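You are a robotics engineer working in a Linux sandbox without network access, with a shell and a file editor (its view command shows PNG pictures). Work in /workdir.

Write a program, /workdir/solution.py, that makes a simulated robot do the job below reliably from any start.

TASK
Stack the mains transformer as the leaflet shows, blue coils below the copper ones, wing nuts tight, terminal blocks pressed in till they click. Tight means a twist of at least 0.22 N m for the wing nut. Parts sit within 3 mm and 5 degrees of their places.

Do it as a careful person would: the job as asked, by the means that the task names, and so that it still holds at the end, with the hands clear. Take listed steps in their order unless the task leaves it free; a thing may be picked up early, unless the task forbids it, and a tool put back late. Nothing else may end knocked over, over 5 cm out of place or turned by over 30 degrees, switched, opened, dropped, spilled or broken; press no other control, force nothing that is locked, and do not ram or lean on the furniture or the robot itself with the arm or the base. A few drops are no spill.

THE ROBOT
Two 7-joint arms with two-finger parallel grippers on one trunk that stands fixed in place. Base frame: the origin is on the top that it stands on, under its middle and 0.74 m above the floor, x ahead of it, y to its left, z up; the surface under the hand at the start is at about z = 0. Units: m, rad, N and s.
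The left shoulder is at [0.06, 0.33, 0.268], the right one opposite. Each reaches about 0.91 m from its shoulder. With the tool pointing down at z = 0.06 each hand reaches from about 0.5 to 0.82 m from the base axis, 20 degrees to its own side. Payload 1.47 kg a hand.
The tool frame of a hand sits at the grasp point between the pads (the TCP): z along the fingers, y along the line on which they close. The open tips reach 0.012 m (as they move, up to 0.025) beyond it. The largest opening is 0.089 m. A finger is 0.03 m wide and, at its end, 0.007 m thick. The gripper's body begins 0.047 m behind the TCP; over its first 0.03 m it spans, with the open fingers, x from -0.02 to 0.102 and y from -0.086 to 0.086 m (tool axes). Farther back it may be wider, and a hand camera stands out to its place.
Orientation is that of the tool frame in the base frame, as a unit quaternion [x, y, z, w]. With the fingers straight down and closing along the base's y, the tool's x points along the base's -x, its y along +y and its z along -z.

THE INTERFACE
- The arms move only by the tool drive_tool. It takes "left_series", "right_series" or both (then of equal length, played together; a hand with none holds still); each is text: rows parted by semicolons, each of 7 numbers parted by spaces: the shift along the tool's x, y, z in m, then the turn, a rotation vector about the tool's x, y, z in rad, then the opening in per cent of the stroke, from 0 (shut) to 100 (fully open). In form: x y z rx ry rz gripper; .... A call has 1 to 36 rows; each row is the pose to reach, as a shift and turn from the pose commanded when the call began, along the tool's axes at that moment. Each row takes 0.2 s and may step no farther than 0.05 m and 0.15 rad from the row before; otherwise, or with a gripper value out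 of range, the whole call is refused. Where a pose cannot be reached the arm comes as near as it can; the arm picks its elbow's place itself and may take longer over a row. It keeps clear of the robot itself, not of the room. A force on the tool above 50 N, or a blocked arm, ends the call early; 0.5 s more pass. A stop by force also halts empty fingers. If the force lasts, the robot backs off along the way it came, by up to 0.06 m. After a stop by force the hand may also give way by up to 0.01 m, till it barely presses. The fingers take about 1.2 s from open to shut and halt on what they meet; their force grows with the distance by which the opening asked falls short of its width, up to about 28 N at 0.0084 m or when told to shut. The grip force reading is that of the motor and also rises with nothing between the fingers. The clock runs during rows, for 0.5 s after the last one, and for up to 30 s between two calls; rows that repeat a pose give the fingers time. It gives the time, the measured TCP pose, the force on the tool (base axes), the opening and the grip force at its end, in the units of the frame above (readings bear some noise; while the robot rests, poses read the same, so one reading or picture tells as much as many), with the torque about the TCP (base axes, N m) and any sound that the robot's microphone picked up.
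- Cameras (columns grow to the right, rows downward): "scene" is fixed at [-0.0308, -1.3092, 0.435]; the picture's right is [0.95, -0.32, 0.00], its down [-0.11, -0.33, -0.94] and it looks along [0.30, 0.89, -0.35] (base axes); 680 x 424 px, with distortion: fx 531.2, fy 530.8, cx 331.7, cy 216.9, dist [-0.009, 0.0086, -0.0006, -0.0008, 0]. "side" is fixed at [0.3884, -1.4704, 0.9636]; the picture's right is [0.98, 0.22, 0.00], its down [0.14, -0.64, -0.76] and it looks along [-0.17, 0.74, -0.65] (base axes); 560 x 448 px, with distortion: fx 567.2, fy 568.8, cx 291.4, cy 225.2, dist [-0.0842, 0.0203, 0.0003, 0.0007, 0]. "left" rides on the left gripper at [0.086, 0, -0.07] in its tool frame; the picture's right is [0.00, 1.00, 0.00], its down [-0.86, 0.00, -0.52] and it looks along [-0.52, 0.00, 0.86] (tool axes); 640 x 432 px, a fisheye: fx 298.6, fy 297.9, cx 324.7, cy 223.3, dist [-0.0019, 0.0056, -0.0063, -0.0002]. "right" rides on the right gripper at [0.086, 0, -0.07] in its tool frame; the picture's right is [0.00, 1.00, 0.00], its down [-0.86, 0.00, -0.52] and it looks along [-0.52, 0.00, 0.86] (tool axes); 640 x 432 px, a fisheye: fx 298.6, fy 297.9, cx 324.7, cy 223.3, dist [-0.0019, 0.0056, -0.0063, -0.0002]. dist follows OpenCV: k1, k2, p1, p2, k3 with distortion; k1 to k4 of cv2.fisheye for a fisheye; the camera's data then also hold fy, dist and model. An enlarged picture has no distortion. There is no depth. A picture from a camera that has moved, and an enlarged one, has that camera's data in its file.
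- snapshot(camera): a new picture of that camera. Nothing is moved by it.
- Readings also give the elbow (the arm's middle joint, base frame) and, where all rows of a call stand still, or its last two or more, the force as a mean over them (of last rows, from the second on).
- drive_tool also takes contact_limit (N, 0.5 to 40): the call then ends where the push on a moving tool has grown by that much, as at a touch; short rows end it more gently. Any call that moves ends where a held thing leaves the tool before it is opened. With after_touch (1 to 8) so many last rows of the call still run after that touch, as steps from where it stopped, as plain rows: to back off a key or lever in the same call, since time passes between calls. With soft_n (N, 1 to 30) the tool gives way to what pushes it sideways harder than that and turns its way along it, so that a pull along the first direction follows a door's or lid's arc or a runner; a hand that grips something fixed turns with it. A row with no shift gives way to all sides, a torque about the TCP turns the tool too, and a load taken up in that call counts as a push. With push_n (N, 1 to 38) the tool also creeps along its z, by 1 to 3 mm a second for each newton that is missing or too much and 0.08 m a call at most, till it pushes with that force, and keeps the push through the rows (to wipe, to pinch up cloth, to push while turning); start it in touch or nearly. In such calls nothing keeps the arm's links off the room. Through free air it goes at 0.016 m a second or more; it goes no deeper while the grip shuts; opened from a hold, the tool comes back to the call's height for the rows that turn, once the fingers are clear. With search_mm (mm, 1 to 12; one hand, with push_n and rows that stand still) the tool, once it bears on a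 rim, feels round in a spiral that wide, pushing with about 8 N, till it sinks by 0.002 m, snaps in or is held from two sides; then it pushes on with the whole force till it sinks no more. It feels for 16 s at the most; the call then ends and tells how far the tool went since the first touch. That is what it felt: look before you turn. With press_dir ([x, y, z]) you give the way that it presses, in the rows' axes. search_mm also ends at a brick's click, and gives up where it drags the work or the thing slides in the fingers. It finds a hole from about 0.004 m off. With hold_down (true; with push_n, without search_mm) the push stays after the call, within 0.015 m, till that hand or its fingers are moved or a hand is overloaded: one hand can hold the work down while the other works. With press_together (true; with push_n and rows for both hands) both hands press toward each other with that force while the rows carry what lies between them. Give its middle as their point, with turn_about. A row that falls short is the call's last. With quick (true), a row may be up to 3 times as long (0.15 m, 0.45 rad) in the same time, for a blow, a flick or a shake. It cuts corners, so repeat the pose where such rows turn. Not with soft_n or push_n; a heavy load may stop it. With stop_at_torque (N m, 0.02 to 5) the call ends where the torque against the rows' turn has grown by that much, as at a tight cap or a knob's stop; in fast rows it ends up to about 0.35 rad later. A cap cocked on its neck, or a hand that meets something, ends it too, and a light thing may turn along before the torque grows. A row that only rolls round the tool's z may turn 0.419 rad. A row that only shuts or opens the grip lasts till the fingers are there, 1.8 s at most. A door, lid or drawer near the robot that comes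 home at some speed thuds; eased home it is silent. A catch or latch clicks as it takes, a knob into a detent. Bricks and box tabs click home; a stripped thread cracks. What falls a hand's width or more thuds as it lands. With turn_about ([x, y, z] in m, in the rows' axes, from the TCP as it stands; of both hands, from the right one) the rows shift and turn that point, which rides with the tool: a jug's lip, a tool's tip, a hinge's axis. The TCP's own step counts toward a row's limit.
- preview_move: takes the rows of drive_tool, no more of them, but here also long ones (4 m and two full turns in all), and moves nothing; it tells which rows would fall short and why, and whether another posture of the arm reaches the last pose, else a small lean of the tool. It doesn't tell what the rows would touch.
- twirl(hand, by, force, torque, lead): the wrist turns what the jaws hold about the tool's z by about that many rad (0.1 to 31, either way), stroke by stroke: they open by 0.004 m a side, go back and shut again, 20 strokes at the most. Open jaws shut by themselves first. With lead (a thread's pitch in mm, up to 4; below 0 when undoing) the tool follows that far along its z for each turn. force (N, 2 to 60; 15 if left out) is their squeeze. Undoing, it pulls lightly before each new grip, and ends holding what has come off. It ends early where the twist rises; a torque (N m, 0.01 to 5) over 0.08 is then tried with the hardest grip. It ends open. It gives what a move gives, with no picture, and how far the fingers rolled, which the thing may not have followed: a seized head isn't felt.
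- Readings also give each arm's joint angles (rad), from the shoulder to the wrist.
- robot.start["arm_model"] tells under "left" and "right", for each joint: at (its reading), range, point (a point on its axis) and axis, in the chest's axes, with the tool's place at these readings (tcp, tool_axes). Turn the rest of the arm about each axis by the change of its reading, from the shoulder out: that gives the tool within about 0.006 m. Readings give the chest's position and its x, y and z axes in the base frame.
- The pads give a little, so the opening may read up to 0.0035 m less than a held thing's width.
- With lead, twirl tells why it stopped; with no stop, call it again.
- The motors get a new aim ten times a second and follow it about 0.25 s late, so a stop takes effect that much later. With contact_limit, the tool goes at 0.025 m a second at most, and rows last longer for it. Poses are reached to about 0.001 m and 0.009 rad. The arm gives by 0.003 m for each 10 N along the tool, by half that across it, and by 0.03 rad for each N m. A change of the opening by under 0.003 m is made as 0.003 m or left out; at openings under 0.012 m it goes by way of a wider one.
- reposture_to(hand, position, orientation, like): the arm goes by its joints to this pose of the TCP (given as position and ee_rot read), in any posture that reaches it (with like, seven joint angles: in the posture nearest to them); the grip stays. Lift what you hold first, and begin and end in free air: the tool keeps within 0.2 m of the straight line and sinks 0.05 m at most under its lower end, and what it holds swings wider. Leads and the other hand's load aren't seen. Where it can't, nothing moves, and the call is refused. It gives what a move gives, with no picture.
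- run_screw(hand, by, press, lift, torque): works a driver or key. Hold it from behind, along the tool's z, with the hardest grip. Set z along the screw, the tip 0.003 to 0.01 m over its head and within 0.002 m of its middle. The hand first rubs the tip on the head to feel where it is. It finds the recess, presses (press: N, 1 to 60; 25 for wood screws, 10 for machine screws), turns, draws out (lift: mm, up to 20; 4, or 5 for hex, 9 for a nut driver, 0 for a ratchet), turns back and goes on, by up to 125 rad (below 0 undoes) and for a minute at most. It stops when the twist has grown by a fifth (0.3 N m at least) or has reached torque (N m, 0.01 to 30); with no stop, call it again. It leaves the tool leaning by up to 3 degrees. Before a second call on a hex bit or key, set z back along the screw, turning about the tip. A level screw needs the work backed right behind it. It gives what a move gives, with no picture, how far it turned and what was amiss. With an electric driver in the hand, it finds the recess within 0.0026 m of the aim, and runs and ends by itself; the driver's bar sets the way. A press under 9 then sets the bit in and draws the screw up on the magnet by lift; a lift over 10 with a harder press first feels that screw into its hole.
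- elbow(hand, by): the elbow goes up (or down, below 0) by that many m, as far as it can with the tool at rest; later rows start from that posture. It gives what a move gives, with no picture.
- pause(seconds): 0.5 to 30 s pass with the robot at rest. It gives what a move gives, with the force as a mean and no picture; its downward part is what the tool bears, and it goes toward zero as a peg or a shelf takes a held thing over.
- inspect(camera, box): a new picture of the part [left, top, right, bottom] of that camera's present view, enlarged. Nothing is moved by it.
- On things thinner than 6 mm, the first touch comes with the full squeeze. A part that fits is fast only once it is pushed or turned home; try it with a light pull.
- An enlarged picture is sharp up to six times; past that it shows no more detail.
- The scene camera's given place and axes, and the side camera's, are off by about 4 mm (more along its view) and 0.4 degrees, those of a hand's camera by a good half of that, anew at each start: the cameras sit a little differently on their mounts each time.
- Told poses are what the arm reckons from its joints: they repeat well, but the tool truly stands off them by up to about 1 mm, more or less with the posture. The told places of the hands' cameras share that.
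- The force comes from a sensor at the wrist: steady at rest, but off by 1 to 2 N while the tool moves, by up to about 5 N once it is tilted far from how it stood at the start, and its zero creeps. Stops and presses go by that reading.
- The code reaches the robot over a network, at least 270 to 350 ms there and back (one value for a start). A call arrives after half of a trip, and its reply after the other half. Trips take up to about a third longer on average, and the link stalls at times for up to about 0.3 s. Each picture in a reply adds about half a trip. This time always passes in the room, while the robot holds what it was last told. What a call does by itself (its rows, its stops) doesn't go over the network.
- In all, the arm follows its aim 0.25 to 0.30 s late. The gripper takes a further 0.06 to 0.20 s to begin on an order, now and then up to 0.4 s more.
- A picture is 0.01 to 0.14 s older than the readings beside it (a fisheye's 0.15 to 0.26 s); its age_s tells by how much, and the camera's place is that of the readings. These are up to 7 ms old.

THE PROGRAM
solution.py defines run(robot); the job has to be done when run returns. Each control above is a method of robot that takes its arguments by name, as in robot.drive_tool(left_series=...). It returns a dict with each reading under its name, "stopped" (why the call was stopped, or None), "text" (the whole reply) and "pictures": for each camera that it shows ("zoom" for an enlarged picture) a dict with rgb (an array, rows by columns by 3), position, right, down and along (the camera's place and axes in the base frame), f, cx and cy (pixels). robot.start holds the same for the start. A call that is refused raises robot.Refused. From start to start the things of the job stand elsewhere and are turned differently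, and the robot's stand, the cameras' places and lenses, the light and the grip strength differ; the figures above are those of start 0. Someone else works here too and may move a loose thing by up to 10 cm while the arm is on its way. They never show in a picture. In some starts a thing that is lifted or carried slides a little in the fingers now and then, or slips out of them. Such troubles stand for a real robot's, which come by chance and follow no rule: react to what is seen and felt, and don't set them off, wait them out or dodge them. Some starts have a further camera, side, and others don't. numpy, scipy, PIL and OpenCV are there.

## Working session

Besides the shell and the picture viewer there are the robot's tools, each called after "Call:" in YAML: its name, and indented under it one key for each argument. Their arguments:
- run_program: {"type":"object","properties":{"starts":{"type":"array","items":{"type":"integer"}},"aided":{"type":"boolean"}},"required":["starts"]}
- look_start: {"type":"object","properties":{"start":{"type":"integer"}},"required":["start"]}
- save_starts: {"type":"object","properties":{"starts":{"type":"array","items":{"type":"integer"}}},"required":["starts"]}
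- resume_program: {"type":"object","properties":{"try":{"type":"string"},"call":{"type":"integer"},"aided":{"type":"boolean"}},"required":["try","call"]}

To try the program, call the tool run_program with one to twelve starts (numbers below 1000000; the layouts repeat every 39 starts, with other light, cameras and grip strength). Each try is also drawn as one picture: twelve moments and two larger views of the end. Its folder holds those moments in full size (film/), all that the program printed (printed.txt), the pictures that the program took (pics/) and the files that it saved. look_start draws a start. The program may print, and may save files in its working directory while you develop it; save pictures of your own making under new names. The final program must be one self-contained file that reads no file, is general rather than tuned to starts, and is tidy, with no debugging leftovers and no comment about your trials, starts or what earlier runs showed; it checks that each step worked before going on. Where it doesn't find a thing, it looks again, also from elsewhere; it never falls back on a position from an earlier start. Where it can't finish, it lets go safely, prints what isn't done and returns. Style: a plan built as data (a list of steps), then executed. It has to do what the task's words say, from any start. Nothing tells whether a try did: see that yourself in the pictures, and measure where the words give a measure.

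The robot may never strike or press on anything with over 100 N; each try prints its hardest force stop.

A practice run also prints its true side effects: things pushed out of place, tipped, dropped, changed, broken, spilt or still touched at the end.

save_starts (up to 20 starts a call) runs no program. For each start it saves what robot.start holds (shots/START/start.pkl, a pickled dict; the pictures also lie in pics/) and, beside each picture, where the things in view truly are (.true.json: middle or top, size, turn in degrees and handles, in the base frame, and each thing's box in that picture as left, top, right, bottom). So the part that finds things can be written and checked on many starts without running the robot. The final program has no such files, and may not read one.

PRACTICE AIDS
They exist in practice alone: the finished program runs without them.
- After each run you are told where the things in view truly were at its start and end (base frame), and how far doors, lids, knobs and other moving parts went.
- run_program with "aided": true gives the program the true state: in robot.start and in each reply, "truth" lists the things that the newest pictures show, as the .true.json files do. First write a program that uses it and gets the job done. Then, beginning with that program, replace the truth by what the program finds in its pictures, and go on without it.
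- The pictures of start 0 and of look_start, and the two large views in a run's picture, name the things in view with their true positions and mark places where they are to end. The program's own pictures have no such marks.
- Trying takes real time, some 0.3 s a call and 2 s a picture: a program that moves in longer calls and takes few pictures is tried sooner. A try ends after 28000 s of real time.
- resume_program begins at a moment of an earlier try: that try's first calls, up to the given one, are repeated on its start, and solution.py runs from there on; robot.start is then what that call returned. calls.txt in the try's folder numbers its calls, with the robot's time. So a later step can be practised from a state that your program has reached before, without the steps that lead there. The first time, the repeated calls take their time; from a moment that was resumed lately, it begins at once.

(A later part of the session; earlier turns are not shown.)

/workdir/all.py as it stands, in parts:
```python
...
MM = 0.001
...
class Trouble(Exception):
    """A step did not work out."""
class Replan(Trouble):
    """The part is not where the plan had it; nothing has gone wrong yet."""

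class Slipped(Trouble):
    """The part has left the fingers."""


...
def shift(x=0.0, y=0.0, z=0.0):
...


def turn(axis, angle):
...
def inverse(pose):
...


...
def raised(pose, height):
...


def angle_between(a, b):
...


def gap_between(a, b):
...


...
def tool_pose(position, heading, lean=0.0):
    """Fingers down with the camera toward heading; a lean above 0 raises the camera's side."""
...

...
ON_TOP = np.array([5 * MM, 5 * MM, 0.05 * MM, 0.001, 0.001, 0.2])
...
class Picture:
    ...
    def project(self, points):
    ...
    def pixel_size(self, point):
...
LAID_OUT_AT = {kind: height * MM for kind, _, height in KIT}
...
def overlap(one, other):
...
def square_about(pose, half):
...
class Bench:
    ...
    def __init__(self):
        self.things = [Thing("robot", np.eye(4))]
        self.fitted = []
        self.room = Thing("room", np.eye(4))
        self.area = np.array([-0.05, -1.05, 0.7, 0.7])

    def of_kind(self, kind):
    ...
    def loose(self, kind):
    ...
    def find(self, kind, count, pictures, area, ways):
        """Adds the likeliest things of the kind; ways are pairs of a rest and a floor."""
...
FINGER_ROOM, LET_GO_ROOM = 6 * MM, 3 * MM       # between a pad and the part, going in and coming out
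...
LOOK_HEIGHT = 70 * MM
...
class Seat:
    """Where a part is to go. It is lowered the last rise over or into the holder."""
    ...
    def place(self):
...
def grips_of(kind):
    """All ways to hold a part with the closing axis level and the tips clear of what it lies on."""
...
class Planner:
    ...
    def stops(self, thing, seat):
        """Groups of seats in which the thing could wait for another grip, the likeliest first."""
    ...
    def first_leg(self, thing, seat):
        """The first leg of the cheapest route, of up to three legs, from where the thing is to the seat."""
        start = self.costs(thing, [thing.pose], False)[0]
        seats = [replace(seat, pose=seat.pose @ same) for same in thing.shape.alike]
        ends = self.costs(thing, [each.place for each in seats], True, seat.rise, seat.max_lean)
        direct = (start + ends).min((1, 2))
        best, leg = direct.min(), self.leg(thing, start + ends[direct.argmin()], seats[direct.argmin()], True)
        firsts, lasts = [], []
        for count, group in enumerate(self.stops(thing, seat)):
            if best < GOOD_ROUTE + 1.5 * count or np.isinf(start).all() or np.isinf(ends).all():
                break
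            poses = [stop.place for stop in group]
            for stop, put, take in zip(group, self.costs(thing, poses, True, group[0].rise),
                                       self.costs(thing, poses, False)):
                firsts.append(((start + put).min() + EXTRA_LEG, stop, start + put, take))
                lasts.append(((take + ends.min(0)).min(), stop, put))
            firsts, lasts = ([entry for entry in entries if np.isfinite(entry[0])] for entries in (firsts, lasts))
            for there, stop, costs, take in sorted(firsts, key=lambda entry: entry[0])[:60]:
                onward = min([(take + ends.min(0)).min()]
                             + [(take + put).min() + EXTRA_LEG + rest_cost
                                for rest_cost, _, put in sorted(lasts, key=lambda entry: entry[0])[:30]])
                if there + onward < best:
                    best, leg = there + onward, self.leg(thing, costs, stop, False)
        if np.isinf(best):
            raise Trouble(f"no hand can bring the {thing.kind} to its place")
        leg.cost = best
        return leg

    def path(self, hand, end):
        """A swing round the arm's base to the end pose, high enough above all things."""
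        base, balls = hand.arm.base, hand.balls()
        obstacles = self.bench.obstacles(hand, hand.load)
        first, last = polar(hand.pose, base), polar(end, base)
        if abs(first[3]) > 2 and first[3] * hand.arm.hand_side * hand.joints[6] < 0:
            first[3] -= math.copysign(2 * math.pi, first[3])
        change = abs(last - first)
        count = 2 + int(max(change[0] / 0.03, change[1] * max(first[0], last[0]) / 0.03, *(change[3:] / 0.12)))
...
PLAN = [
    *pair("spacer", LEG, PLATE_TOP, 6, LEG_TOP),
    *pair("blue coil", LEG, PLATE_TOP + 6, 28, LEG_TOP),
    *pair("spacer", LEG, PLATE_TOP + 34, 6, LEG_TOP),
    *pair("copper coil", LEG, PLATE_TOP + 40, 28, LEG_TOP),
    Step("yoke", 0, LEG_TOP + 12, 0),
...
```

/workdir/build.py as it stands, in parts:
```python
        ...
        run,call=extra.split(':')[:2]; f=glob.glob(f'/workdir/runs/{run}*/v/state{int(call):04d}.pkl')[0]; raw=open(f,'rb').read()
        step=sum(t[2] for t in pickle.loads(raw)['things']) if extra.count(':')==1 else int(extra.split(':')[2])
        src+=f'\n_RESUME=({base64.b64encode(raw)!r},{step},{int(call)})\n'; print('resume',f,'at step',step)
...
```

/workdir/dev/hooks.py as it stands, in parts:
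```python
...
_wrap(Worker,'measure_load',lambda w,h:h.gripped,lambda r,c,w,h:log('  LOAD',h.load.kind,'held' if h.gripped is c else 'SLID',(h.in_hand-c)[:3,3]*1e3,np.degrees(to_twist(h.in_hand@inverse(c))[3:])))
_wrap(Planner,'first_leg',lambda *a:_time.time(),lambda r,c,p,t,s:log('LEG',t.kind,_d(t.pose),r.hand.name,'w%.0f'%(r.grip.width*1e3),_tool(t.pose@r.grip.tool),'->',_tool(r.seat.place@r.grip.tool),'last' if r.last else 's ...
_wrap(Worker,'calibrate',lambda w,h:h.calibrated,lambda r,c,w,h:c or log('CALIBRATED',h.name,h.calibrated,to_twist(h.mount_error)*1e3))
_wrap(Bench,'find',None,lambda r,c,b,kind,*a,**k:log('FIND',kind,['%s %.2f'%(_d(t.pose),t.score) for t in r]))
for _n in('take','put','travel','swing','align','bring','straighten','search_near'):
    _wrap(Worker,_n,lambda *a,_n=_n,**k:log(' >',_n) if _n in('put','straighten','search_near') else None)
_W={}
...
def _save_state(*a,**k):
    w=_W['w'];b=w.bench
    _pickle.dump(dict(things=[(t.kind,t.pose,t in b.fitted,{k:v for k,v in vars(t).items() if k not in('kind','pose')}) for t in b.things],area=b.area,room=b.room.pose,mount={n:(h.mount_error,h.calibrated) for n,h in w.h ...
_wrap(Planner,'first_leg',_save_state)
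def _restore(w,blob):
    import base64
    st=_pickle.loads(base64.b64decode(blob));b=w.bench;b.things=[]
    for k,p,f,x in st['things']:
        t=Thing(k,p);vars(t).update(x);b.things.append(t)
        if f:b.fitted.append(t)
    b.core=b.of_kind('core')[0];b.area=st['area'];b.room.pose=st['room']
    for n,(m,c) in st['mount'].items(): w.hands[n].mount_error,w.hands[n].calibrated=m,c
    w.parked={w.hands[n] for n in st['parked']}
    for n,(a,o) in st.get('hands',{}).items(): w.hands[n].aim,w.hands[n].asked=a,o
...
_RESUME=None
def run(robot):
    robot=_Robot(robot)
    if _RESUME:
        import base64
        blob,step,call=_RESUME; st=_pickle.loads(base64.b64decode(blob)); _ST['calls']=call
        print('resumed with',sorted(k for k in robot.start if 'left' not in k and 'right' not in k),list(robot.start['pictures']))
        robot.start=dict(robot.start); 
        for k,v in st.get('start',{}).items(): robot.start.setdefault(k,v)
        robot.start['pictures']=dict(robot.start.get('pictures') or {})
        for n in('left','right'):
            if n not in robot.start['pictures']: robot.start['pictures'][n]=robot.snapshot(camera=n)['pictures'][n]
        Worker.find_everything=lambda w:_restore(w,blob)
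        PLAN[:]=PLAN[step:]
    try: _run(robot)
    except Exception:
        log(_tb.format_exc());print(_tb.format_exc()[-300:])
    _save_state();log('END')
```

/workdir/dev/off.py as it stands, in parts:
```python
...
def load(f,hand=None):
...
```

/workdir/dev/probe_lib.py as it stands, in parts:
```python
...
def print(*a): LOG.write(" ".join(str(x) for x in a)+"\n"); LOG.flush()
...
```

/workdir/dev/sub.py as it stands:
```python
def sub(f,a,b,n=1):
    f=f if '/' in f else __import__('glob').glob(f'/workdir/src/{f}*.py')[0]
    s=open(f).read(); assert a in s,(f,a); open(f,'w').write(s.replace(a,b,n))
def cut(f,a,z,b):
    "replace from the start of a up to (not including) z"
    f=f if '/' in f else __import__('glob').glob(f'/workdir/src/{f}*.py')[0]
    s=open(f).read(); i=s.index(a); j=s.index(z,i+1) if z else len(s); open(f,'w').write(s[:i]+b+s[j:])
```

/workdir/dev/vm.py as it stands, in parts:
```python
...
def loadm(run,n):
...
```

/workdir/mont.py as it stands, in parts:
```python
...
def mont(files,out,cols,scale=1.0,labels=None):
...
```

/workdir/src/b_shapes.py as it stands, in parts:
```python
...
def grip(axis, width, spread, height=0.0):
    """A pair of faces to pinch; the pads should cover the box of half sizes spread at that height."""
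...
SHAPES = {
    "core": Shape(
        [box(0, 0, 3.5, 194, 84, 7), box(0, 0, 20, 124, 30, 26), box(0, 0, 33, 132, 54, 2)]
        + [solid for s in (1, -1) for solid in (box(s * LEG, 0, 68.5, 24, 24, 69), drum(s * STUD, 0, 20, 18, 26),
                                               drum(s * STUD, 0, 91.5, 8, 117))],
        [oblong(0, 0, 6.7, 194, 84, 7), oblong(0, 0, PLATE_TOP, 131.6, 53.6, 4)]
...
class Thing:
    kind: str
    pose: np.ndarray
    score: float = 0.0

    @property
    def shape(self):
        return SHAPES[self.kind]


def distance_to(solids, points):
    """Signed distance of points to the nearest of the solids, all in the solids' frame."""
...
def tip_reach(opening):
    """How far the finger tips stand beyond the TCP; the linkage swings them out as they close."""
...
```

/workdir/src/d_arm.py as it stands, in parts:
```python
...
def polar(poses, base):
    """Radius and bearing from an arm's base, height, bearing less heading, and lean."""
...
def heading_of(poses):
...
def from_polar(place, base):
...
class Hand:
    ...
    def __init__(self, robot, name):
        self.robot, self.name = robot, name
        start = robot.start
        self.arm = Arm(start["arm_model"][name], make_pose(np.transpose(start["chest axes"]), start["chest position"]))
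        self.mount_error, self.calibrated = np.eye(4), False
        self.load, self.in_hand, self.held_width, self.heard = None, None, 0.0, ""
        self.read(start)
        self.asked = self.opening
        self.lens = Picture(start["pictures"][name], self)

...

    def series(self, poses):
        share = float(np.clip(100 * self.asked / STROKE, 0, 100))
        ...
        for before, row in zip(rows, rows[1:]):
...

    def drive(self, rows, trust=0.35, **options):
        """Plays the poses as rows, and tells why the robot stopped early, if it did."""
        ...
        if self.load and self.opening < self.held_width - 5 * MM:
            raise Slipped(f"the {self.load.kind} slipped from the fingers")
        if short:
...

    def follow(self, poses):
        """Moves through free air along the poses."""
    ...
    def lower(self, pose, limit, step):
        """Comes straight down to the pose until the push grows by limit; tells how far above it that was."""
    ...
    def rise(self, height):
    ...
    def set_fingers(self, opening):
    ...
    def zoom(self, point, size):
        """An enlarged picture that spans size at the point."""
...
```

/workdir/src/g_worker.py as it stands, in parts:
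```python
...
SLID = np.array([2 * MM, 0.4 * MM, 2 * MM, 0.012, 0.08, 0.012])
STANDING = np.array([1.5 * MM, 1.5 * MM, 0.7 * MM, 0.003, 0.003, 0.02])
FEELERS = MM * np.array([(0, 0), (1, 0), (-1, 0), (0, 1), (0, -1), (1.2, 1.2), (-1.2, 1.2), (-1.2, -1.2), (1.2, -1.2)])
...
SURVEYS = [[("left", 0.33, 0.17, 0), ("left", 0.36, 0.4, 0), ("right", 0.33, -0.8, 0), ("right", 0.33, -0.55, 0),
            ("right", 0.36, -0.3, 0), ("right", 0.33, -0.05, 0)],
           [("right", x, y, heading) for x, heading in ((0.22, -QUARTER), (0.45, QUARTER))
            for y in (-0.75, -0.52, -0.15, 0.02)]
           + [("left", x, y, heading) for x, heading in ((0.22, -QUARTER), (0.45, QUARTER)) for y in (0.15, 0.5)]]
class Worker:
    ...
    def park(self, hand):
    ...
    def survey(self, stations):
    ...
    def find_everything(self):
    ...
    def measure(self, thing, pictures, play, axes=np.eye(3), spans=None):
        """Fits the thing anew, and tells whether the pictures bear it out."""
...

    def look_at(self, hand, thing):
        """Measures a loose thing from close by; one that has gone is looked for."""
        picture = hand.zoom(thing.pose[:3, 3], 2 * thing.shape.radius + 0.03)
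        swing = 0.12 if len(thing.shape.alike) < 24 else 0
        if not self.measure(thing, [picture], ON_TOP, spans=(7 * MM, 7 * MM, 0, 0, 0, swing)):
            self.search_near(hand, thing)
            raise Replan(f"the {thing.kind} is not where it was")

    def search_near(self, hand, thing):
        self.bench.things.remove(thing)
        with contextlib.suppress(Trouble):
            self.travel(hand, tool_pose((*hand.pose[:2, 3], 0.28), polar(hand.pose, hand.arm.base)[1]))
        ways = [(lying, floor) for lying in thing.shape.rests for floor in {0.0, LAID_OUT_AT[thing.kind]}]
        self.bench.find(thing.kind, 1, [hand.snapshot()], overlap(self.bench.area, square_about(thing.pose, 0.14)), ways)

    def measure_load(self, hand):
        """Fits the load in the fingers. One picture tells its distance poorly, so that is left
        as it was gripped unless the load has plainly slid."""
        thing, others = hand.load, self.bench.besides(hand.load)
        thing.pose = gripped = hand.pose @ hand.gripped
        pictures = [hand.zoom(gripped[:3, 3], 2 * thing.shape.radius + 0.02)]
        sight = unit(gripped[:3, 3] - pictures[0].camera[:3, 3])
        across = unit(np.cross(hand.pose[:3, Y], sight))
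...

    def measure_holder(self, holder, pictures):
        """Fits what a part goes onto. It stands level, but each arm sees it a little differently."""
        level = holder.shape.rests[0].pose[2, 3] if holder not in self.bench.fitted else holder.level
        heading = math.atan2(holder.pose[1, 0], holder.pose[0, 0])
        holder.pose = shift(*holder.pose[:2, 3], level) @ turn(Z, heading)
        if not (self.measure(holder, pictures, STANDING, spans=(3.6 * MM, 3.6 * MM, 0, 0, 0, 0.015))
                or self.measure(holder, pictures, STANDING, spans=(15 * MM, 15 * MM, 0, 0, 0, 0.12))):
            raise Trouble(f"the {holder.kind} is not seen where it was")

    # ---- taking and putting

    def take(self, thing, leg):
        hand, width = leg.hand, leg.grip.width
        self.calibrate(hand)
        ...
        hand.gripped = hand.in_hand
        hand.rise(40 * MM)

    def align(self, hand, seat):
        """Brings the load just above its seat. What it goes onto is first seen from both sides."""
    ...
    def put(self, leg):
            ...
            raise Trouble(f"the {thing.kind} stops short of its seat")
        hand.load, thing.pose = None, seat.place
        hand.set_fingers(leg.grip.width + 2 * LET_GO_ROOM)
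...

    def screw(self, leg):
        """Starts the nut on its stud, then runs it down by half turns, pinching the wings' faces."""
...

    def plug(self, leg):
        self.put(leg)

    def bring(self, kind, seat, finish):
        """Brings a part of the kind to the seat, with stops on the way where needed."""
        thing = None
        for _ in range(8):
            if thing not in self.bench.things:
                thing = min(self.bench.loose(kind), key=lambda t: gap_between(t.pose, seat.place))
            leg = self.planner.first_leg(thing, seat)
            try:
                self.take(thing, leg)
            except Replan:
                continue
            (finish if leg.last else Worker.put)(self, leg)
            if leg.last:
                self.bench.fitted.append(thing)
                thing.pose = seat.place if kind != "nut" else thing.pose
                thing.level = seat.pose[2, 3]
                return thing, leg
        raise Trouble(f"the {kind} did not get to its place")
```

```bash
cd /workdir/dev; python3 - <<'E'
from sub import *
sub('e','self.fitted = []','self.fitted = {}        # the parts that are in place, with their seats')
sub('f','        leg.cost = best\n','')
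cut('g','    def look_at','    def measure_load','''    def look_at(self, hand, thing):
        """Measures a loose thing from close by."""
        picture = hand.zoom(thing.pose[:3, 3], 2 * thing.shape.radius + 0.03)
        swing = 0.12 if len(thing.shape.alike) < 24 else 0
        if not self.measure(thing, [picture], ON_TOP, spans=(7 * MM, 7 * MM, 0, 0, 0, swing)):
            raise Lost(f"the {thing.kind} is not where it was")

    def seek(self, kind, near=None):
        """Looks for one more thing of the kind: round a place first, then all over the bench."""
        ways = [(lying, floor) for lying in SHAPES[kind].rests for floor in {0.0, LAID_OUT_AT[kind]}]
        rounds = [(stations, self.bench.area) for stations in SURVEYS]
        if near is not None:
            hand = min(self.hands.values(), key=lambda each: gap_between(each.pose, near))
            radius, bearing = polar(near, hand.arm.base)[:2]
            x, y = from_polar((np.clip(radius - 0.04, 0.28, 0.5), bearing, 0, 0, 0), hand.arm.base)[:2, 3]
            rounds.insert(0, ([(hand.name, x, y, bearing)], overlap(self.bench.area, square_about(near, 0.2))))
        for stations, area in rounds:
            for thing in self.bench.find(kind, 1, self.survey(stations), area, ways):
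                return thing
        raise GiveUp(f"a {kind} is nowhere to be seen")

''')
cut('g','    def measure_holder','    # ---- taking','''    def measure_holder(self, holder, pictures):
        """Fits what a part goes onto. It stands level, but each arm sees it a little differently."""
        fitted, before = self.bench.fitted, holder.pose
        level = fitted[holder].pose[2, 3] if holder in fitted else 0.0
        holder.pose = shift(*before[:2, 3], level) @ turn(Z, math.atan2(before[1, 0], before[0, 0]))
        if not any(self.measure(holder, pictures, STANDING, spans=(span, span, 0, 0, 0, 6 * span))
                   for span in (3.6 * MM, 15 * MM)):
            raise Trouble(f"the {holder.kind} is not seen where it was")
        for thing, seat in fitted.items():
            if seat.holder is holder:
                thing.pose = holder.pose @ inverse(before) @ thing.pose

''')
sub('g','        hand.rise(40 * MM)\n','        hand.rise(max(40 * MM, thing.sunk + 10 * MM))\n')
sub('b','''    score: float = 0.0
''','''    score: float = 0.0      # how well the pictures bore it out
    sunk: float = 0.0       # how far it has to be lifted to come free
''')
cut('g','        hand.load, thing.pose = None, seat.place','    def screw','''        self.let_go(leg)

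    def let_go(self, leg):
        """Opens the fingers and rises, then sees whether the part is in its seat."""
        hand, seat, thing = leg.hand, leg.seat, leg.hand.load
        hand.load, thing.pose, thing.sunk = None, seat.place, seat.rise
        hand.set_fingers(leg.grip.width + 2 * LET_GO_ROOM)
        hand.rise(seat.rise + LOOK_HEIGHT / 2)
        hand.set_fingers(leg.grip.width + 4 * FINGER_ROOM)
        swing = 0.06 if len(thing.shape.alike) < 24 else 0
        picture = hand.zoom(thing.pose[:3, 3], 2 * thing.shape.radius + 0.03)
        if not self.measure(thing, [picture], ON_TOP, spans=(3.6 * MM, 3.6 * MM, 0, 0, 0, swing)):
            return
        if leg.last and not seat.rise and (gap_between(thing.pose, seat.place) > 2 * MM
                                           or angle_between(thing.pose, seat.place) > 0.05):
            raise Replan(f"the {thing.kind} sits beside its place")

''')
cut('g','    def plug',None,'''    def plug(self, leg):
        """Feels the terminal's pegs into their holes and presses until it clicks."""
        hand, seat, thing = leg.hand, leg.seat, leg.hand.load
        self.align(hand, seat)
        hand.heard = ""
        hand.lower(seat.place @ inverse(hand.in_hand), 2, 0.5 * MM)
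        hand.drive([hand.aim] * 3, push_n=CLICK_PUSH, search_mm=4)
        if not hand.clicked:
            self.measure_load(hand)
            if np.linalg.norm((thing.pose - seat.place)[:3, 3]) > 3.5 * MM:
                raise Trouble("the terminal's pegs did not find their holes")
        self.let_go(leg)
        if not hand.clicked:
            above = tool_pose(seat.place[:3, 3], heading_of(hand.pose)) @ shift(z=-tip_reach(0) - 9 * MM)
            hand.asked = 0
            hand.follow([raised(above, 25 * MM), raised(above, 10 * MM)])
            hand.lower(above, 3, 1 * MM)
            hand.drive([hand.aim] * 8, push_n=CLICK_PUSH + 6)
            hand.rise(LOOK_HEIGHT / 2)
        if not hand.clicked:
            raise Trouble("the terminal did not click")

    # ---- a step from start to end

    def deliver(self, leg, finish):
        """Brings the load into the leg's seat; after two tries it is set down for a new grip."""
        hand = leg.hand
        for _ in range(2):
            try:
                return finish(self, leg)
            except Trouble as trouble:
                if isinstance(trouble, Lost) or not hand.load:
                    raise
                print(f"{trouble}; trying again")
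                self.draw_back(hand, leg.seat)
        self.put(self.planner.way_out(leg))
        raise Replan("a new grip is needed")

    def draw_back(self, hand, seat):
        if gap_between(hand.load.pose, seat.place) < 0.02:
            hand.rise(max(seat.place[2, 3] + seat.rise + LOOK_HEIGHT / 2 - hand.load.pose[2, 3], 2 * MM))

    def fit(self, kind, seat, finish):
        """Brings a part of the kind to the seat, with stops on the way where needed."""
        bench, thing, near = self.bench, None, None
        for _ in range(LEGS_A_PART):
            if thing is None:
                known = bench.loose(kind) if near is None else []
                thing = min(known, key=lambda t: gap_between(t.pose, seat.place)) if known else self.seek(kind, near)
            leg = self.planner.first_leg(thing, seat)
            try:
                self.take(thing, leg)
                self.deliver(leg, finish if leg.last else Worker.put)
            except Lost as trouble:
                print(f"{trouble}; looking for it")
                bench.things.remove(thing)
                leg.hand.load, thing, near = None, None, thing.pose
            except Trouble as trouble:
                if leg.hand.load:
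                    raise
                print(f"{trouble}; trying again")
            else:
                if leg.last:
                    bench.fitted[thing] = seat
                    return
        raise GiveUp(f"the {kind} did not get to its place")

    def withdraw(self):
        """Sets down what is still held, and takes the hands out of the way."""
        for hand in self.hands.values():
            with contextlib.suppress(Trouble, self.robot.Refused):
                if hand.load:
                    hand.lower(raised(hand.aim, -hand.load.pose[2, 3]), 3, 4 * MM)
                    hand.load = None
                    hand.set_fingers(hand.held_width + 2 * FINGER_ROOM)
                    hand.rise(LOOK_HEIGHT)
            with contextlib.suppress(Trouble, self.robot.Refused):
                self.park(hand)


''')
sub('g','IN_F' if 0 else 'STANDING = ','CLICK_PUSH, LEGS_A_PART = 26, 14\nSTANDING = ')
cut('a','class Slipped','# -----','''class Lost(Trouble):
    """The part has left the fingers, or is not where it was."""


class GiveUp(Trouble):
    """There is nothing left to try."""


''')
sub('d','raise Slipped(','raise Lost(')
sub('d','''    def series(self''','''    @property
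    def clicked(self):
        """Whether a push fit has been heard to go home, and not to come out again."""
        return max(self.heard.rfind("snap"), self.heard.rfind("click")) > self.heard.rfind("pop")

    def series(self''')
sub('d','self.load, self.in_hand, self.held_width, self.heard = None, None, 0.0, ""','''self.load, self.held_width, self.heard = None, 0.0, ""
        self.gripped = self.in_hand = np.eye(4)     # the load in the tool frame: as gripped, as last seen''')
sub('f','''    def path(self''','''    def way_out(self, leg):
        """A leg that sets the hand's load down with the grip that it has."""
        thing = leg.hand.load
        for group in self.stops(thing, leg.seat):
            costs = self.costs(thing, [stop.place for stop in group], True, group[0].rise)
            costs = costs[:, self.hands.index(leg.hand), grips_of(thing.kind).index(leg.grip)]
            if np.isfinite(costs.min()):
                return replace(leg, seat=group[costs.argmin()], last=False)
        raise GiveUp(f"there is no room to set the {thing.kind} down")

    def path(self''')
sub('f','raise Trouble(f"no hand can','raise GiveUp(f"no hand can')
cut('h','def run(',None,'''def run(robot):
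    worker, done = Worker(robot), 0
    try:
        worker.find_everything()
        for step in PLAN:
            holder = worker.bench.of_kind(step.holder)[0]
            seat = Seat(shift(step.x * MM, 0, step.z * MM), holder, step.rise * MM, step.max_lean)
            worker.fit(step.kind, seat, step.finish)
            done += 1
    except (Trouble, robot.Refused) as trouble:
        print(f"Stopped: {trouble}. Not done: {', '.join(step.kind for step in PLAN[done:])}.")
    worker.withdraw()
''')
h='/workdir/dev/hooks.py'
sub(h,"('take','put','travel','swing','align','bring','straighten','search_near')","('take','put','travel','swing','align','fit','straighten','seek','plug','screw','let_go','deliver','measure_holder','withdraw')")
sub(h,"('put','straighten','search_near')","('put','straighten','seek','plug','screw','withdraw')")
sub(h,"t in b.fitted,{k:v","(b.fitted[t].pose,b.fitted[t].holder.kind) if t in b.fitted else False,{k:v")
sub(h,"        if f:b.fitted.append(t)\n    b.core","        if f:b.fitted[t]=f\n    for t,f in b.fitted.items(): b.fitted[t]=Seat(shift(z=t.level),b.things[1]) if f is True else Seat(f[0],b.of_kind(f[1])[0])\n    b.core")
sub(h,"'cost %.1f'%getattr(r,'cost',0),","")
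sub('/workdir/dev/ps.py',"b.fitted.append(t)","b.fitted[t]=Seat(t.pose)")
sub('/workdir/build.py',"sum(t[2] for t","sum(bool(t[2]) for t")
E
cd ..; python3 build.py hooks 024:564:15; grep -n "Slipped" src/*; python3 - <<'E'
import pickle
st=pickle.load(open('/workdir/runs/024_start1/v/state0564.pkl','rb'))
for t in st['things']: print(t[0],t[2],t[3])
E
```

```text
resume /workdir/runs/024_start1/v/state0564.pkl at step 15
1806 lines
robot False {'score': 0.0}
core False {'score': 0.779420152359865}
leaflet False {'score': 0.0}
board False {'score': 0.9113115126263457}
bar True {'score': 0.845097919745018, 'level': np.float64(0.131)}
blocks False {'score': 0.0}
spacer True {'score': 0.8882930603222849, 'level': np.float64(0.07100000000000001)}
spacer True {'score': 0.8179825380616759, 'level': np.float64(0.037)}
spacer True {'score': 0.8780124906408224, 'level': np.float64(0.07100000000000001)}
spacer True {'score': 0.8191976274841112, 'level': np.float64(0.037)}
pedestal False {'score': 0.0}
pedestal False {'score': 0.0}
pedestal False {'score': 0.0}
pedestal False {'score': 0.0}
blue coil True {'score': 0.9089626855241376, 'level': np.float64(0.054)}
blue coil True {'score': 0.8834957622271482, 'level': np.float64(0.054)}
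copper coil True {'score': 0.9292703050194074, 'level': np.float64(0.088)}
copper coil True {'score': 0.9544587993400617, 'level': np.float64(0.088)}
sleeve True {'score': 0.7079301823365314, 'level': np.float64(0.08)}
sleeve True {'score': 0.6240520471135311, 'level': np.float64(0.08)}
washer True {'score': 0.9029517645922192, 'level': np.float64(0.1365)}
washer True {'score': 0.7511503506924595, 'level': np.float64(0.1365)}
yoke True {'score': 0.8425529424929689, 'level': np.float64(0.115)}
terminal False {'score': 0.7114878503745944}
terminal False {'score': 0.47228664205584475}
nut True {'score': 0.6656637837727453, 'level': np.float64(0.1605)}
nut False {'score': 0.5117655118352538}
```

Call:
resume_program:
  try: "024_start1"
  call: 564

```text
start 1: the program ran to its end; ended at 1451 s after 111 calls; force stops 0; side effects: none; picture: runs/027_start1/film.png
truly, at the start (base frame, m): transformer core middle [0.382, -0.173, 0.075], turned -160.0 degrees; iron yoke middle [0.438, 0.223, 0.012], turned -134.0 degrees; clamp bar middle [0.215, -0.109, 0.016], turned -106.0 degrees; fibre spacer middle [0.371, 0.069, 0.02], turned -116.0 degrees; primary coil middle [0.208, 0.094, 0.014], turned 59.0 degrees; fibre spacer middle [0.333, -0.006, 0.02], turned -116.0 degrees; secondary coil middle [0.561, -0.399, 0.014], turned 38.0 degrees; stud sleeve middle [0.375, -0.37, 0.057], turned -92.0 degrees; steel washer middle [0.245, -0.365, 0.02], turned -92.0 degrees; fibre spacer middle [0.446, 0.032, 0.02], turned -116.0 degrees; primary coil middle [0.229, 0.246, 0.014], turned -28.0 degrees; fibre spacer middle [0.409, -0.043, 0.02], turned -116.0 degrees; secondary coil middle [0.147, -0.559, 0.014], turned 138.0 degrees; stud sleeve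 middle [0.37, -0.49, 0.057], turned -92.0 degrees; steel washer middle [0.24, -0.485, 0.02], turned -92.0 degrees; wing nut middle [0.161, -0.481, 0.008], turned -95.0 degrees
truly, at the end (base frame, m): transformer core middle [0.381, -0.173, 0.075], turned -160.0 degrees; iron yoke middle [0.382, -0.173, 0.116], turned -160.0 degrees; clamp bar middle [0.382, -0.173, 0.132], turned 20.0 degrees; fibre spacer middle [0.346, -0.186, 0.071], turned -160.0 degrees; primary coil middle [0.417, -0.16, 0.054], turned 20.0 degrees; fibre spacer middle [0.346, -0.186, 0.037], turned 110.0 degrees; secondary coil middle [0.417, -0.16, 0.088], turned 110.0 degrees; stud sleeve middle [0.458, -0.146, 0.081], turned -50.0 degrees; steel washer middle [0.458, -0.146, 0.137], turned -57.0 degrees; fibre spacer middle [0.418, -0.16, 0.071], turned -160.0 degrees; primary coil middle [0.346, -0.186, 0.054], turned -70.0 degrees; fibre spacer middle [0.418, -0.16, 0.037], turned -160.0 degrees; secondary coil middle [0.345, -0.186, 0.088], turned -161.0 degrees; stud sleeve middle [0.306, -0.201, 0.081], turned -47.0 degrees; steel washer middle [0.305, -0.2, 0.137], turned -43.0 degrees; wing nut middle [0.48, -0.393, 0.008], turned -90.0 degrees
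resumed with ['arm_model', 'chest axes', 'chest position', 'clock', 'pictures', 'stopped', 'text'] []
the nut is not seen in the fingers; trying again
the nut is not seen in the fingers; trying again
a new grip is needed; trying again
the nut is not where it was; looking for it
the nut is not where it was; looking for it
the nut is not where it was; looking for it
the nut is not where it was; looking for it
the nut is not where it was; looking for it
the nut is not where it was; looking for it
the nut is not where it was; looking for it
the nut is not where it was; looking for it
the nut is not where it was; looking for it
the nut is not where it was; looking for it
the nut is not where it was; looking for it
the nut is not where it was; looking for it
the nut is not where it was; looking for it
Stopped: the nut did not get to its place. Not done: nut, terminal, terminal.
```

```bash
cd /workdir; grep -v -E '\] +\. ' runs/027*/log.txt | cut -c1-200 | head -120
```

```text
[566 0 11s] LEG nut (162.0 -482.0 8.0 y-95.3 t0.0) right w39 (158.2 -481.7 29.5 h-5 l-30) -> (480.0 -399.6 29.5 h90 l-30) stop 9.2s
[569 1201 15s]   measure#1 nut True s0.51 (161.6 -481.7 8.0 y-95.2 t0.0) moved [-0.49  0.34 -0.  ] 0.1deg
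[574 1212 18s]  > put
[577 1219 22s]   measure#2 nut True s0.50 (480.0 -395.3 43.1 y0.1 t0.2) moved [-0.26  0.68  0.43] 0.3deg
[577 1219 23s]   measure#3 nut True s0.51 (479.9 -395.1 43.2 y0.1 t0.1) moved [-0.04  0.16  0.06] 0.1deg
[577 1219 23s]   LOAD nut held [-0.12 -0.22 -0.13] [ 0.06 -0.13 -0.18]
[580 1222 25s]   measure#4 nut False s0.45 (479.2 -396.1 12.7 y-0.6 t0.2) moved [0. 0. 0.] 0.0deg
[580 1222 25s]   measure#5 nut False s0.45 (479.2 -396.1 12.7 y-0.6 t0.2) moved [0. 0. 0.] 0.0deg
[580 1222 25s] TROUBLE in measure_load : the nut is not seen in the fingers
[581 1224 26s]  > put
[583 1225 27s]   measure#6 nut True s0.51 (480.3 -395.3 43.1 y0.1 t0.1) moved [-0.08  0.48  0.72] 0.2deg
[583 1225 27s]   measure#7 nut True s0.51 (480.3 -395.2 43.1 y0.0 t0.1) moved [-0.01  0.08  0.03] 0.0deg
[583 1225 27s]   LOAD nut held [-0.37 -0.08 -0.34] [-0.14 -0.1   0.15]
[586 1228 29s]   measure#8 nut False s0.43 (479.7 -395.9 12.3 y0.1 t0.2) moved [0. 0. 0.] 0.0deg
[586 1228 30s]   measure#9 nut False s0.43 (479.7 -395.9 12.3 y0.1 t0.2) moved [0. 0. 0.] 0.0deg
[586 1228 30s] TROUBLE in measure_load : the nut is not seen in the fingers
[587 1230 31s]  > put
[590 1236 34s]   measure#10 nut True s0.63 (481.1 -395.8 43.2 y-89.7 t0.2) moved [ 0.85 -0.34  0.74] 0.4deg
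[590 1236 34s]   LOAD nut held [-0.3   0.29 -0.27] [-0.14  0.01 -0.04]
[593 1239 36s]   measure#11 nut True s0.63 (481.2 -396.2 13.8 y-90.0 t0.4) moved [0.82 0.16 0.86] 0.3deg
[593 1239 36s]   LOAD nut held [-0.39 -0.14 -0.35] [-0.13  0.03  0.02]
[598 1247 40s]   measure#12 nut False s0.22 (480.0 -395.7 8.0 y-90.0 t0.0) moved [0. 0. 0.] 0.0deg
[598 1247 40s] TROUBLE in deliver : a new grip is needed
[598 1247 46s] LEG nut (480.0 -395.7 8.0 y-90.0 t0.0) right w39 (475.3 -395.7 27.0 h-0 l-0) -> (480.0 -400.4 27.0 h90 l-0) stop 5.7s
[601 1256 49s]   measure#13 nut False s0.31 (480.0 -395.7 8.0 y-90.0 t0.0) moved [0. 0. 0.] 0.0deg
[601 1256 49s] TROUBLE in take : the nut is not where it was
[601 1256 49s]  > seek
[604 1260 53s] FIND nut ['(481.4 -392.5 8.0 y-90.0 t0.0) 0.53']
[604 1260 59s] LEG nut (481.4 -392.5 8.0 y-90.0 t0.0) right w39 (476.7 -392.5 27.0 h-0 l-0) -> (480.0 -400.4 27.0 h90 l-0) stop 6.0s
[607 1272 62s]   measure#14 nut False s0.32 (481.4 -392.5 8.0 y-90.0 t0.0) moved [0. 0. 0.] 0.0deg
[607 1272 62s] TROUBLE in take : the nut is not where it was
[607 1272 62s]  > seek
[610 1277 66s] FIND nut ['(481.4 -392.4 8.0 y-90.2 t0.0) 0.58']
[610 1277 71s] LEG nut (481.4 -392.4 8.0 y-90.2 t0.0) right w39 (476.7 -392.4 27.0 h-0 l-0) -> (480.0 -400.4 27.0 h90 l-0) stop 5.0s
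[613 1288 74s]   measure#15 nut False s0.33 (481.4 -392.4 8.0 y-90.2 t0.0) moved [0. 0. 0.] 0.0deg
[613 1288 74s] TROUBLE in take : the nut is not where it was
[613 1288 74s]  > seek
[616 1292 78s] FIND nut ['(481.1 -392.6 8.0 y-89.0 t0.0) 0.57']
[616 1292 83s] LEG nut (481.1 -392.6 8.0 y-89.0 t0.0) right w39 (476.4 -392.7 27.0 h1 l-0) -> (480.0 -400.4 27.0 h90 l-0) stop 5.4s
[619 1304 86s]   measure#16 nut False s0.30 (481.1 -392.6 8.0 y-89.0 t0.0) moved [0. 0. 0.] 0.0deg
[619 1304 86s] TROUBLE in take : the nut is not where it was
[619 1304 86s]  > seek
[622 1308 91s] FIND nut ['(481.7 -392.1 8.0 y-90.5 t0.0) 0.51']
[622 1308 97s] LEG nut (481.7 -392.1 8.0 y-90.5 t0.0) right w39 (465.3 -392.0 26.3 h-0 l60) -> (498.3 -395.7 26.9 h-0 l-30) stop 5.8s
[625 1320 100s]   measure#17 nut False s0.48 (481.7 -392.1 8.0 y-90.5 t0.0) moved [0. 0. 0.] 0.0deg
[625 1320 100s] TROUBLE in take : the nut is not where it was
[625 1320 100s]  > seek
[628 1324 104s] FIND nut ['(481.6 -392.4 8.0 y-91.2 t0.0) 0.58']
[628 1324 110s] LEG nut (481.6 -392.4 8.0 y-91.2 t0.0) right w39 (465.2 -392.1 26.3 h-1 l60) -> (498.3 -395.7 26.9 h-0 l-30) stop 6.0s
[631 1337 114s]   measure#18 nut False s0.48 (481.6 -392.4 8.0 y-91.2 t0.0) moved [0. 0. 0.] 0.0deg
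[631 1337 114s] TROUBLE in take : the nut is not where it was
[631 1337 114s]  > seek
[634 1342 118s] FIND nut ['(481.0 -392.6 8.0 y-90.2 t0.0) 0.55']
[634 1342 123s] LEG nut (481.0 -392.6 8.0 y-90.2 t0.0) right w39 (476.3 -392.6 27.0 h-0 l-0) -> (480.0 -400.4 27.0 h90 l-0) stop 5.5s
[637 1353 126s]   measure#19 nut False s0.31 (481.0 -392.6 8.0 y-90.2 t0.0) moved [0. 0. 0.] 0.0deg
[637 1353 126s] TROUBLE in take : the nut is not where it was
[637 1353 126s]  > seek
[640 1358 129s] FIND nut ['(481.3 -392.8 8.0 y-90.7 t0.0) 0.57']
[640 1358 134s] LEG nut (481.3 -392.8 8.0 y-90.7 t0.0) right w39 (464.9 -392.6 26.3 h-1 l60) -> (498.3 -395.7 26.9 h-0 l-30) stop 4.5s
[643 1368 137s]   measure#20 nut False s0.47 (481.3 -392.8 8.0 y-90.7 t0.0) moved [0. 0. 0.] 0.0deg
[643 1368 137s] TROUBLE in take : the nut is not where it was
[643 1368 137s]  > seek
[646 1373 141s] FIND nut ['(481.8 -392.3 8.0 y-90.4 t0.0) 0.57']
[646 1373 145s] LEG nut (481.8 -392.3 8.0 y-90.4 t0.0) right w39 (477.1 -392.2 27.0 h-0 l-0) -> (480.0 -400.4 27.0 h90 l-0) stop 4.8s
[649 1384 148s]   measure#21 nut False s0.35 (481.8 -392.3 8.0 y-90.4 t0.0) moved [0. 0. 0.] 0.0deg
[649 1384 148s] TROUBLE in take : the nut is not where it was
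[649 1384 148s]  > seek
[652 1388 152s] FIND nut ['(481.0 -392.6 8.0 y-90.1 t0.0) 0.56']
[652 1388 157s] LEG nut (481.0 -392.6 8.0 y-90.1 t0.0) right w39 (476.3 -392.6 27.0 h-0 l-0) -> (480.0 -400.4 27.0 h90 l-0) stop 5.1s
[655 1399 160s]   measure#22 nut False s0.35 (481.0 -392.6 8.0 y-90.1 t0.0) moved [0. 0. 0.] 0.0deg
[655 1399 160s] TROUBLE in take : the nut is not where it was
[655 1399 160s]  > seek
[658 1403 164s] FIND nut ['(481.1 -393.0 8.0 y-91.6 t0.0) 0.59']
[658 1403 168s] LEG nut (481.1 -393.0 8.0 y-91.6 t0.0) right w39 (464.7 -392.6 26.3 h-2 l60) -> (498.3 -395.7 26.9 h-0 l-30) stop 4.6s
[661 1414 171s]   measure#23 nut False s0.48 (481.1 -393.0 8.0 y-91.6 t0.0) moved [0. 0. 0.] 0.0deg
[661 1414 171s] TROUBLE in take : the nut is not where it was
[661 1414 171s]  > seek
[664 1418 175s] FIND nut ['(481.7 -392.3 8.0 y-89.9 t0.0) 0.54']
[664 1418 180s] LEG nut (481.7 -392.3 8.0 y-89.9 t0.0) right w39 (477.0 -392.3 27.0 h0 l-0) -> (480.0 -400.4 27.0 h90 l-0) stop 5.5s
[667 1430 183s]   measure#24 nut False s0.36 (481.7 -392.3 8.0 y-89.9 t0.0) moved [0. 0. 0.] 0.0deg
[667 1430 183s] TROUBLE in take : the nut is not where it was
[667 1430 183s]  > seek
[670 1434 187s] FIND nut ['(481.1 -392.4 8.0 y-90.2 t0.0) 0.55']
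[670 1434 192s] LEG nut (481.1 -392.4 8.0 y-90.2 t0.0) right w39 (476.4 -392.4 27.0 h-0 l-0) -> (480.0 -400.4 27.0 h90 l-0) stop 5.3s
[673 1445 195s]   measure#25 nut False s0.33 (481.1 -392.4 8.0 y-90.2 t0.0) moved [0. 0. 0.] 0.0deg
[673 1445 195s] TROUBLE in take : the nut is not where it was
[673 1445 195s] TROUBLE in fit : the nut did not get to its place
[673 1445 195s]  > withdraw
[675 1451 196s] END
```

```bash
cd /workdir/dev; rm -f ../pics/m1.png; python3 vm.py 27 1 4 10 12 14 17
```

```text
(no output)
```

View /workdir/pics/m1.png

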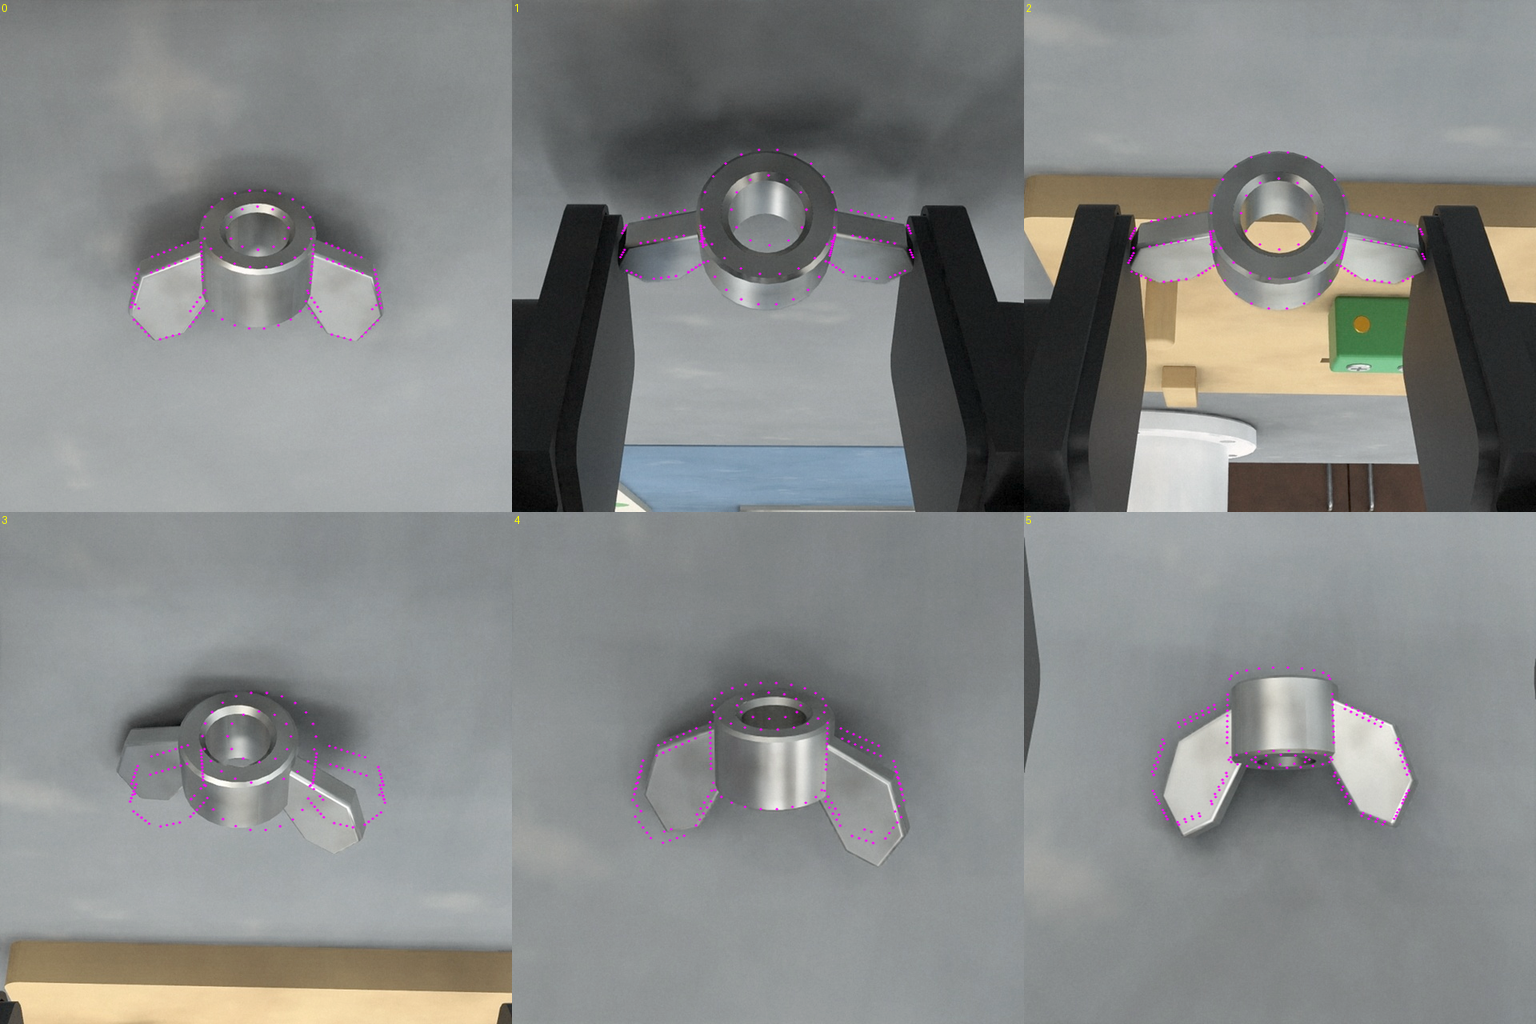

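```bash
cd /workdir/dev; sed -n '/measure#11/,/measure#12/p' ../runs/027*/log.txt | cut -c1-170; python3 - <<'E'
from vm import *
ims=[]
for r,n in((27,1),(27,4),(27,17),(20,1),(20,4),(20,17)):
    d,pics,oth=loadm(r,n);p=pics[0];u=p.project(d['after'][:3,3]);k=int(24e-3/p.pixel_size(d['after'][:3,3]))
    im=p.image.astype(np.uint8);im=np.pad(im,((k,k),(k,k),(0,0)))[int(u[1]):int(u[1])+2*k,int(u[0]):int(u[0])+2*k]
    ims.append(cv2.resize(im,(520,520),interpolation=cv2.INTER_CUBIC))
mont(ims,'/workdir/pics/m1.png',3,1)
E
```

```text
[593 1239 36s]   measure#11 nut True s0.63 (481.2 -396.2 13.8 y-90.0 t0.4) moved [0.82 0.16 0.86] 0.3deg
[593 1239 36s]   LOAD nut held [-0.39 -0.14 -0.35] [-0.13  0.03  0.02]
[594 1242 38s]    . drive r 8 {'contact_limit': 3} (476.5 -395.7 29.4 h-0 l-30) op 38.7 g24 F [0.8, 0.3, 1.4] Tz 0.05 q3 2.2 q7 -0.6 stopped in row 8 (right): contact's l
[595 1244 38s]    . drive r 2  (476.5 -395.7 29.3 h-0 l-30) op 44.5 g0 F [0.8, 0.2, 1.2] Tz 0.04 q3 2.2 q7 -0.6  
[596 1245 38s]    . drive r 2  (476.3 -396.2 65.3 h-0 l-30) op 44.5 g0 F [1.1, 0.3, 0.7] Tz 0.06 q3 2.1 q7 -0.5  
[597 1247 39s]    . drive r 2  (476.3 -396.2 64.9 h-0 l-30) op 62.5 g0 F [1.0, 0.3, 0.9] Tz 0.05 q3 2.1 q7 -0.5  
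[598 1247 40s]   measure#12 nut False s0.22 (480.0 -395.7 8.0 y-90.0 t0.0) moved [0. 0. 0.] 0.0deg
```

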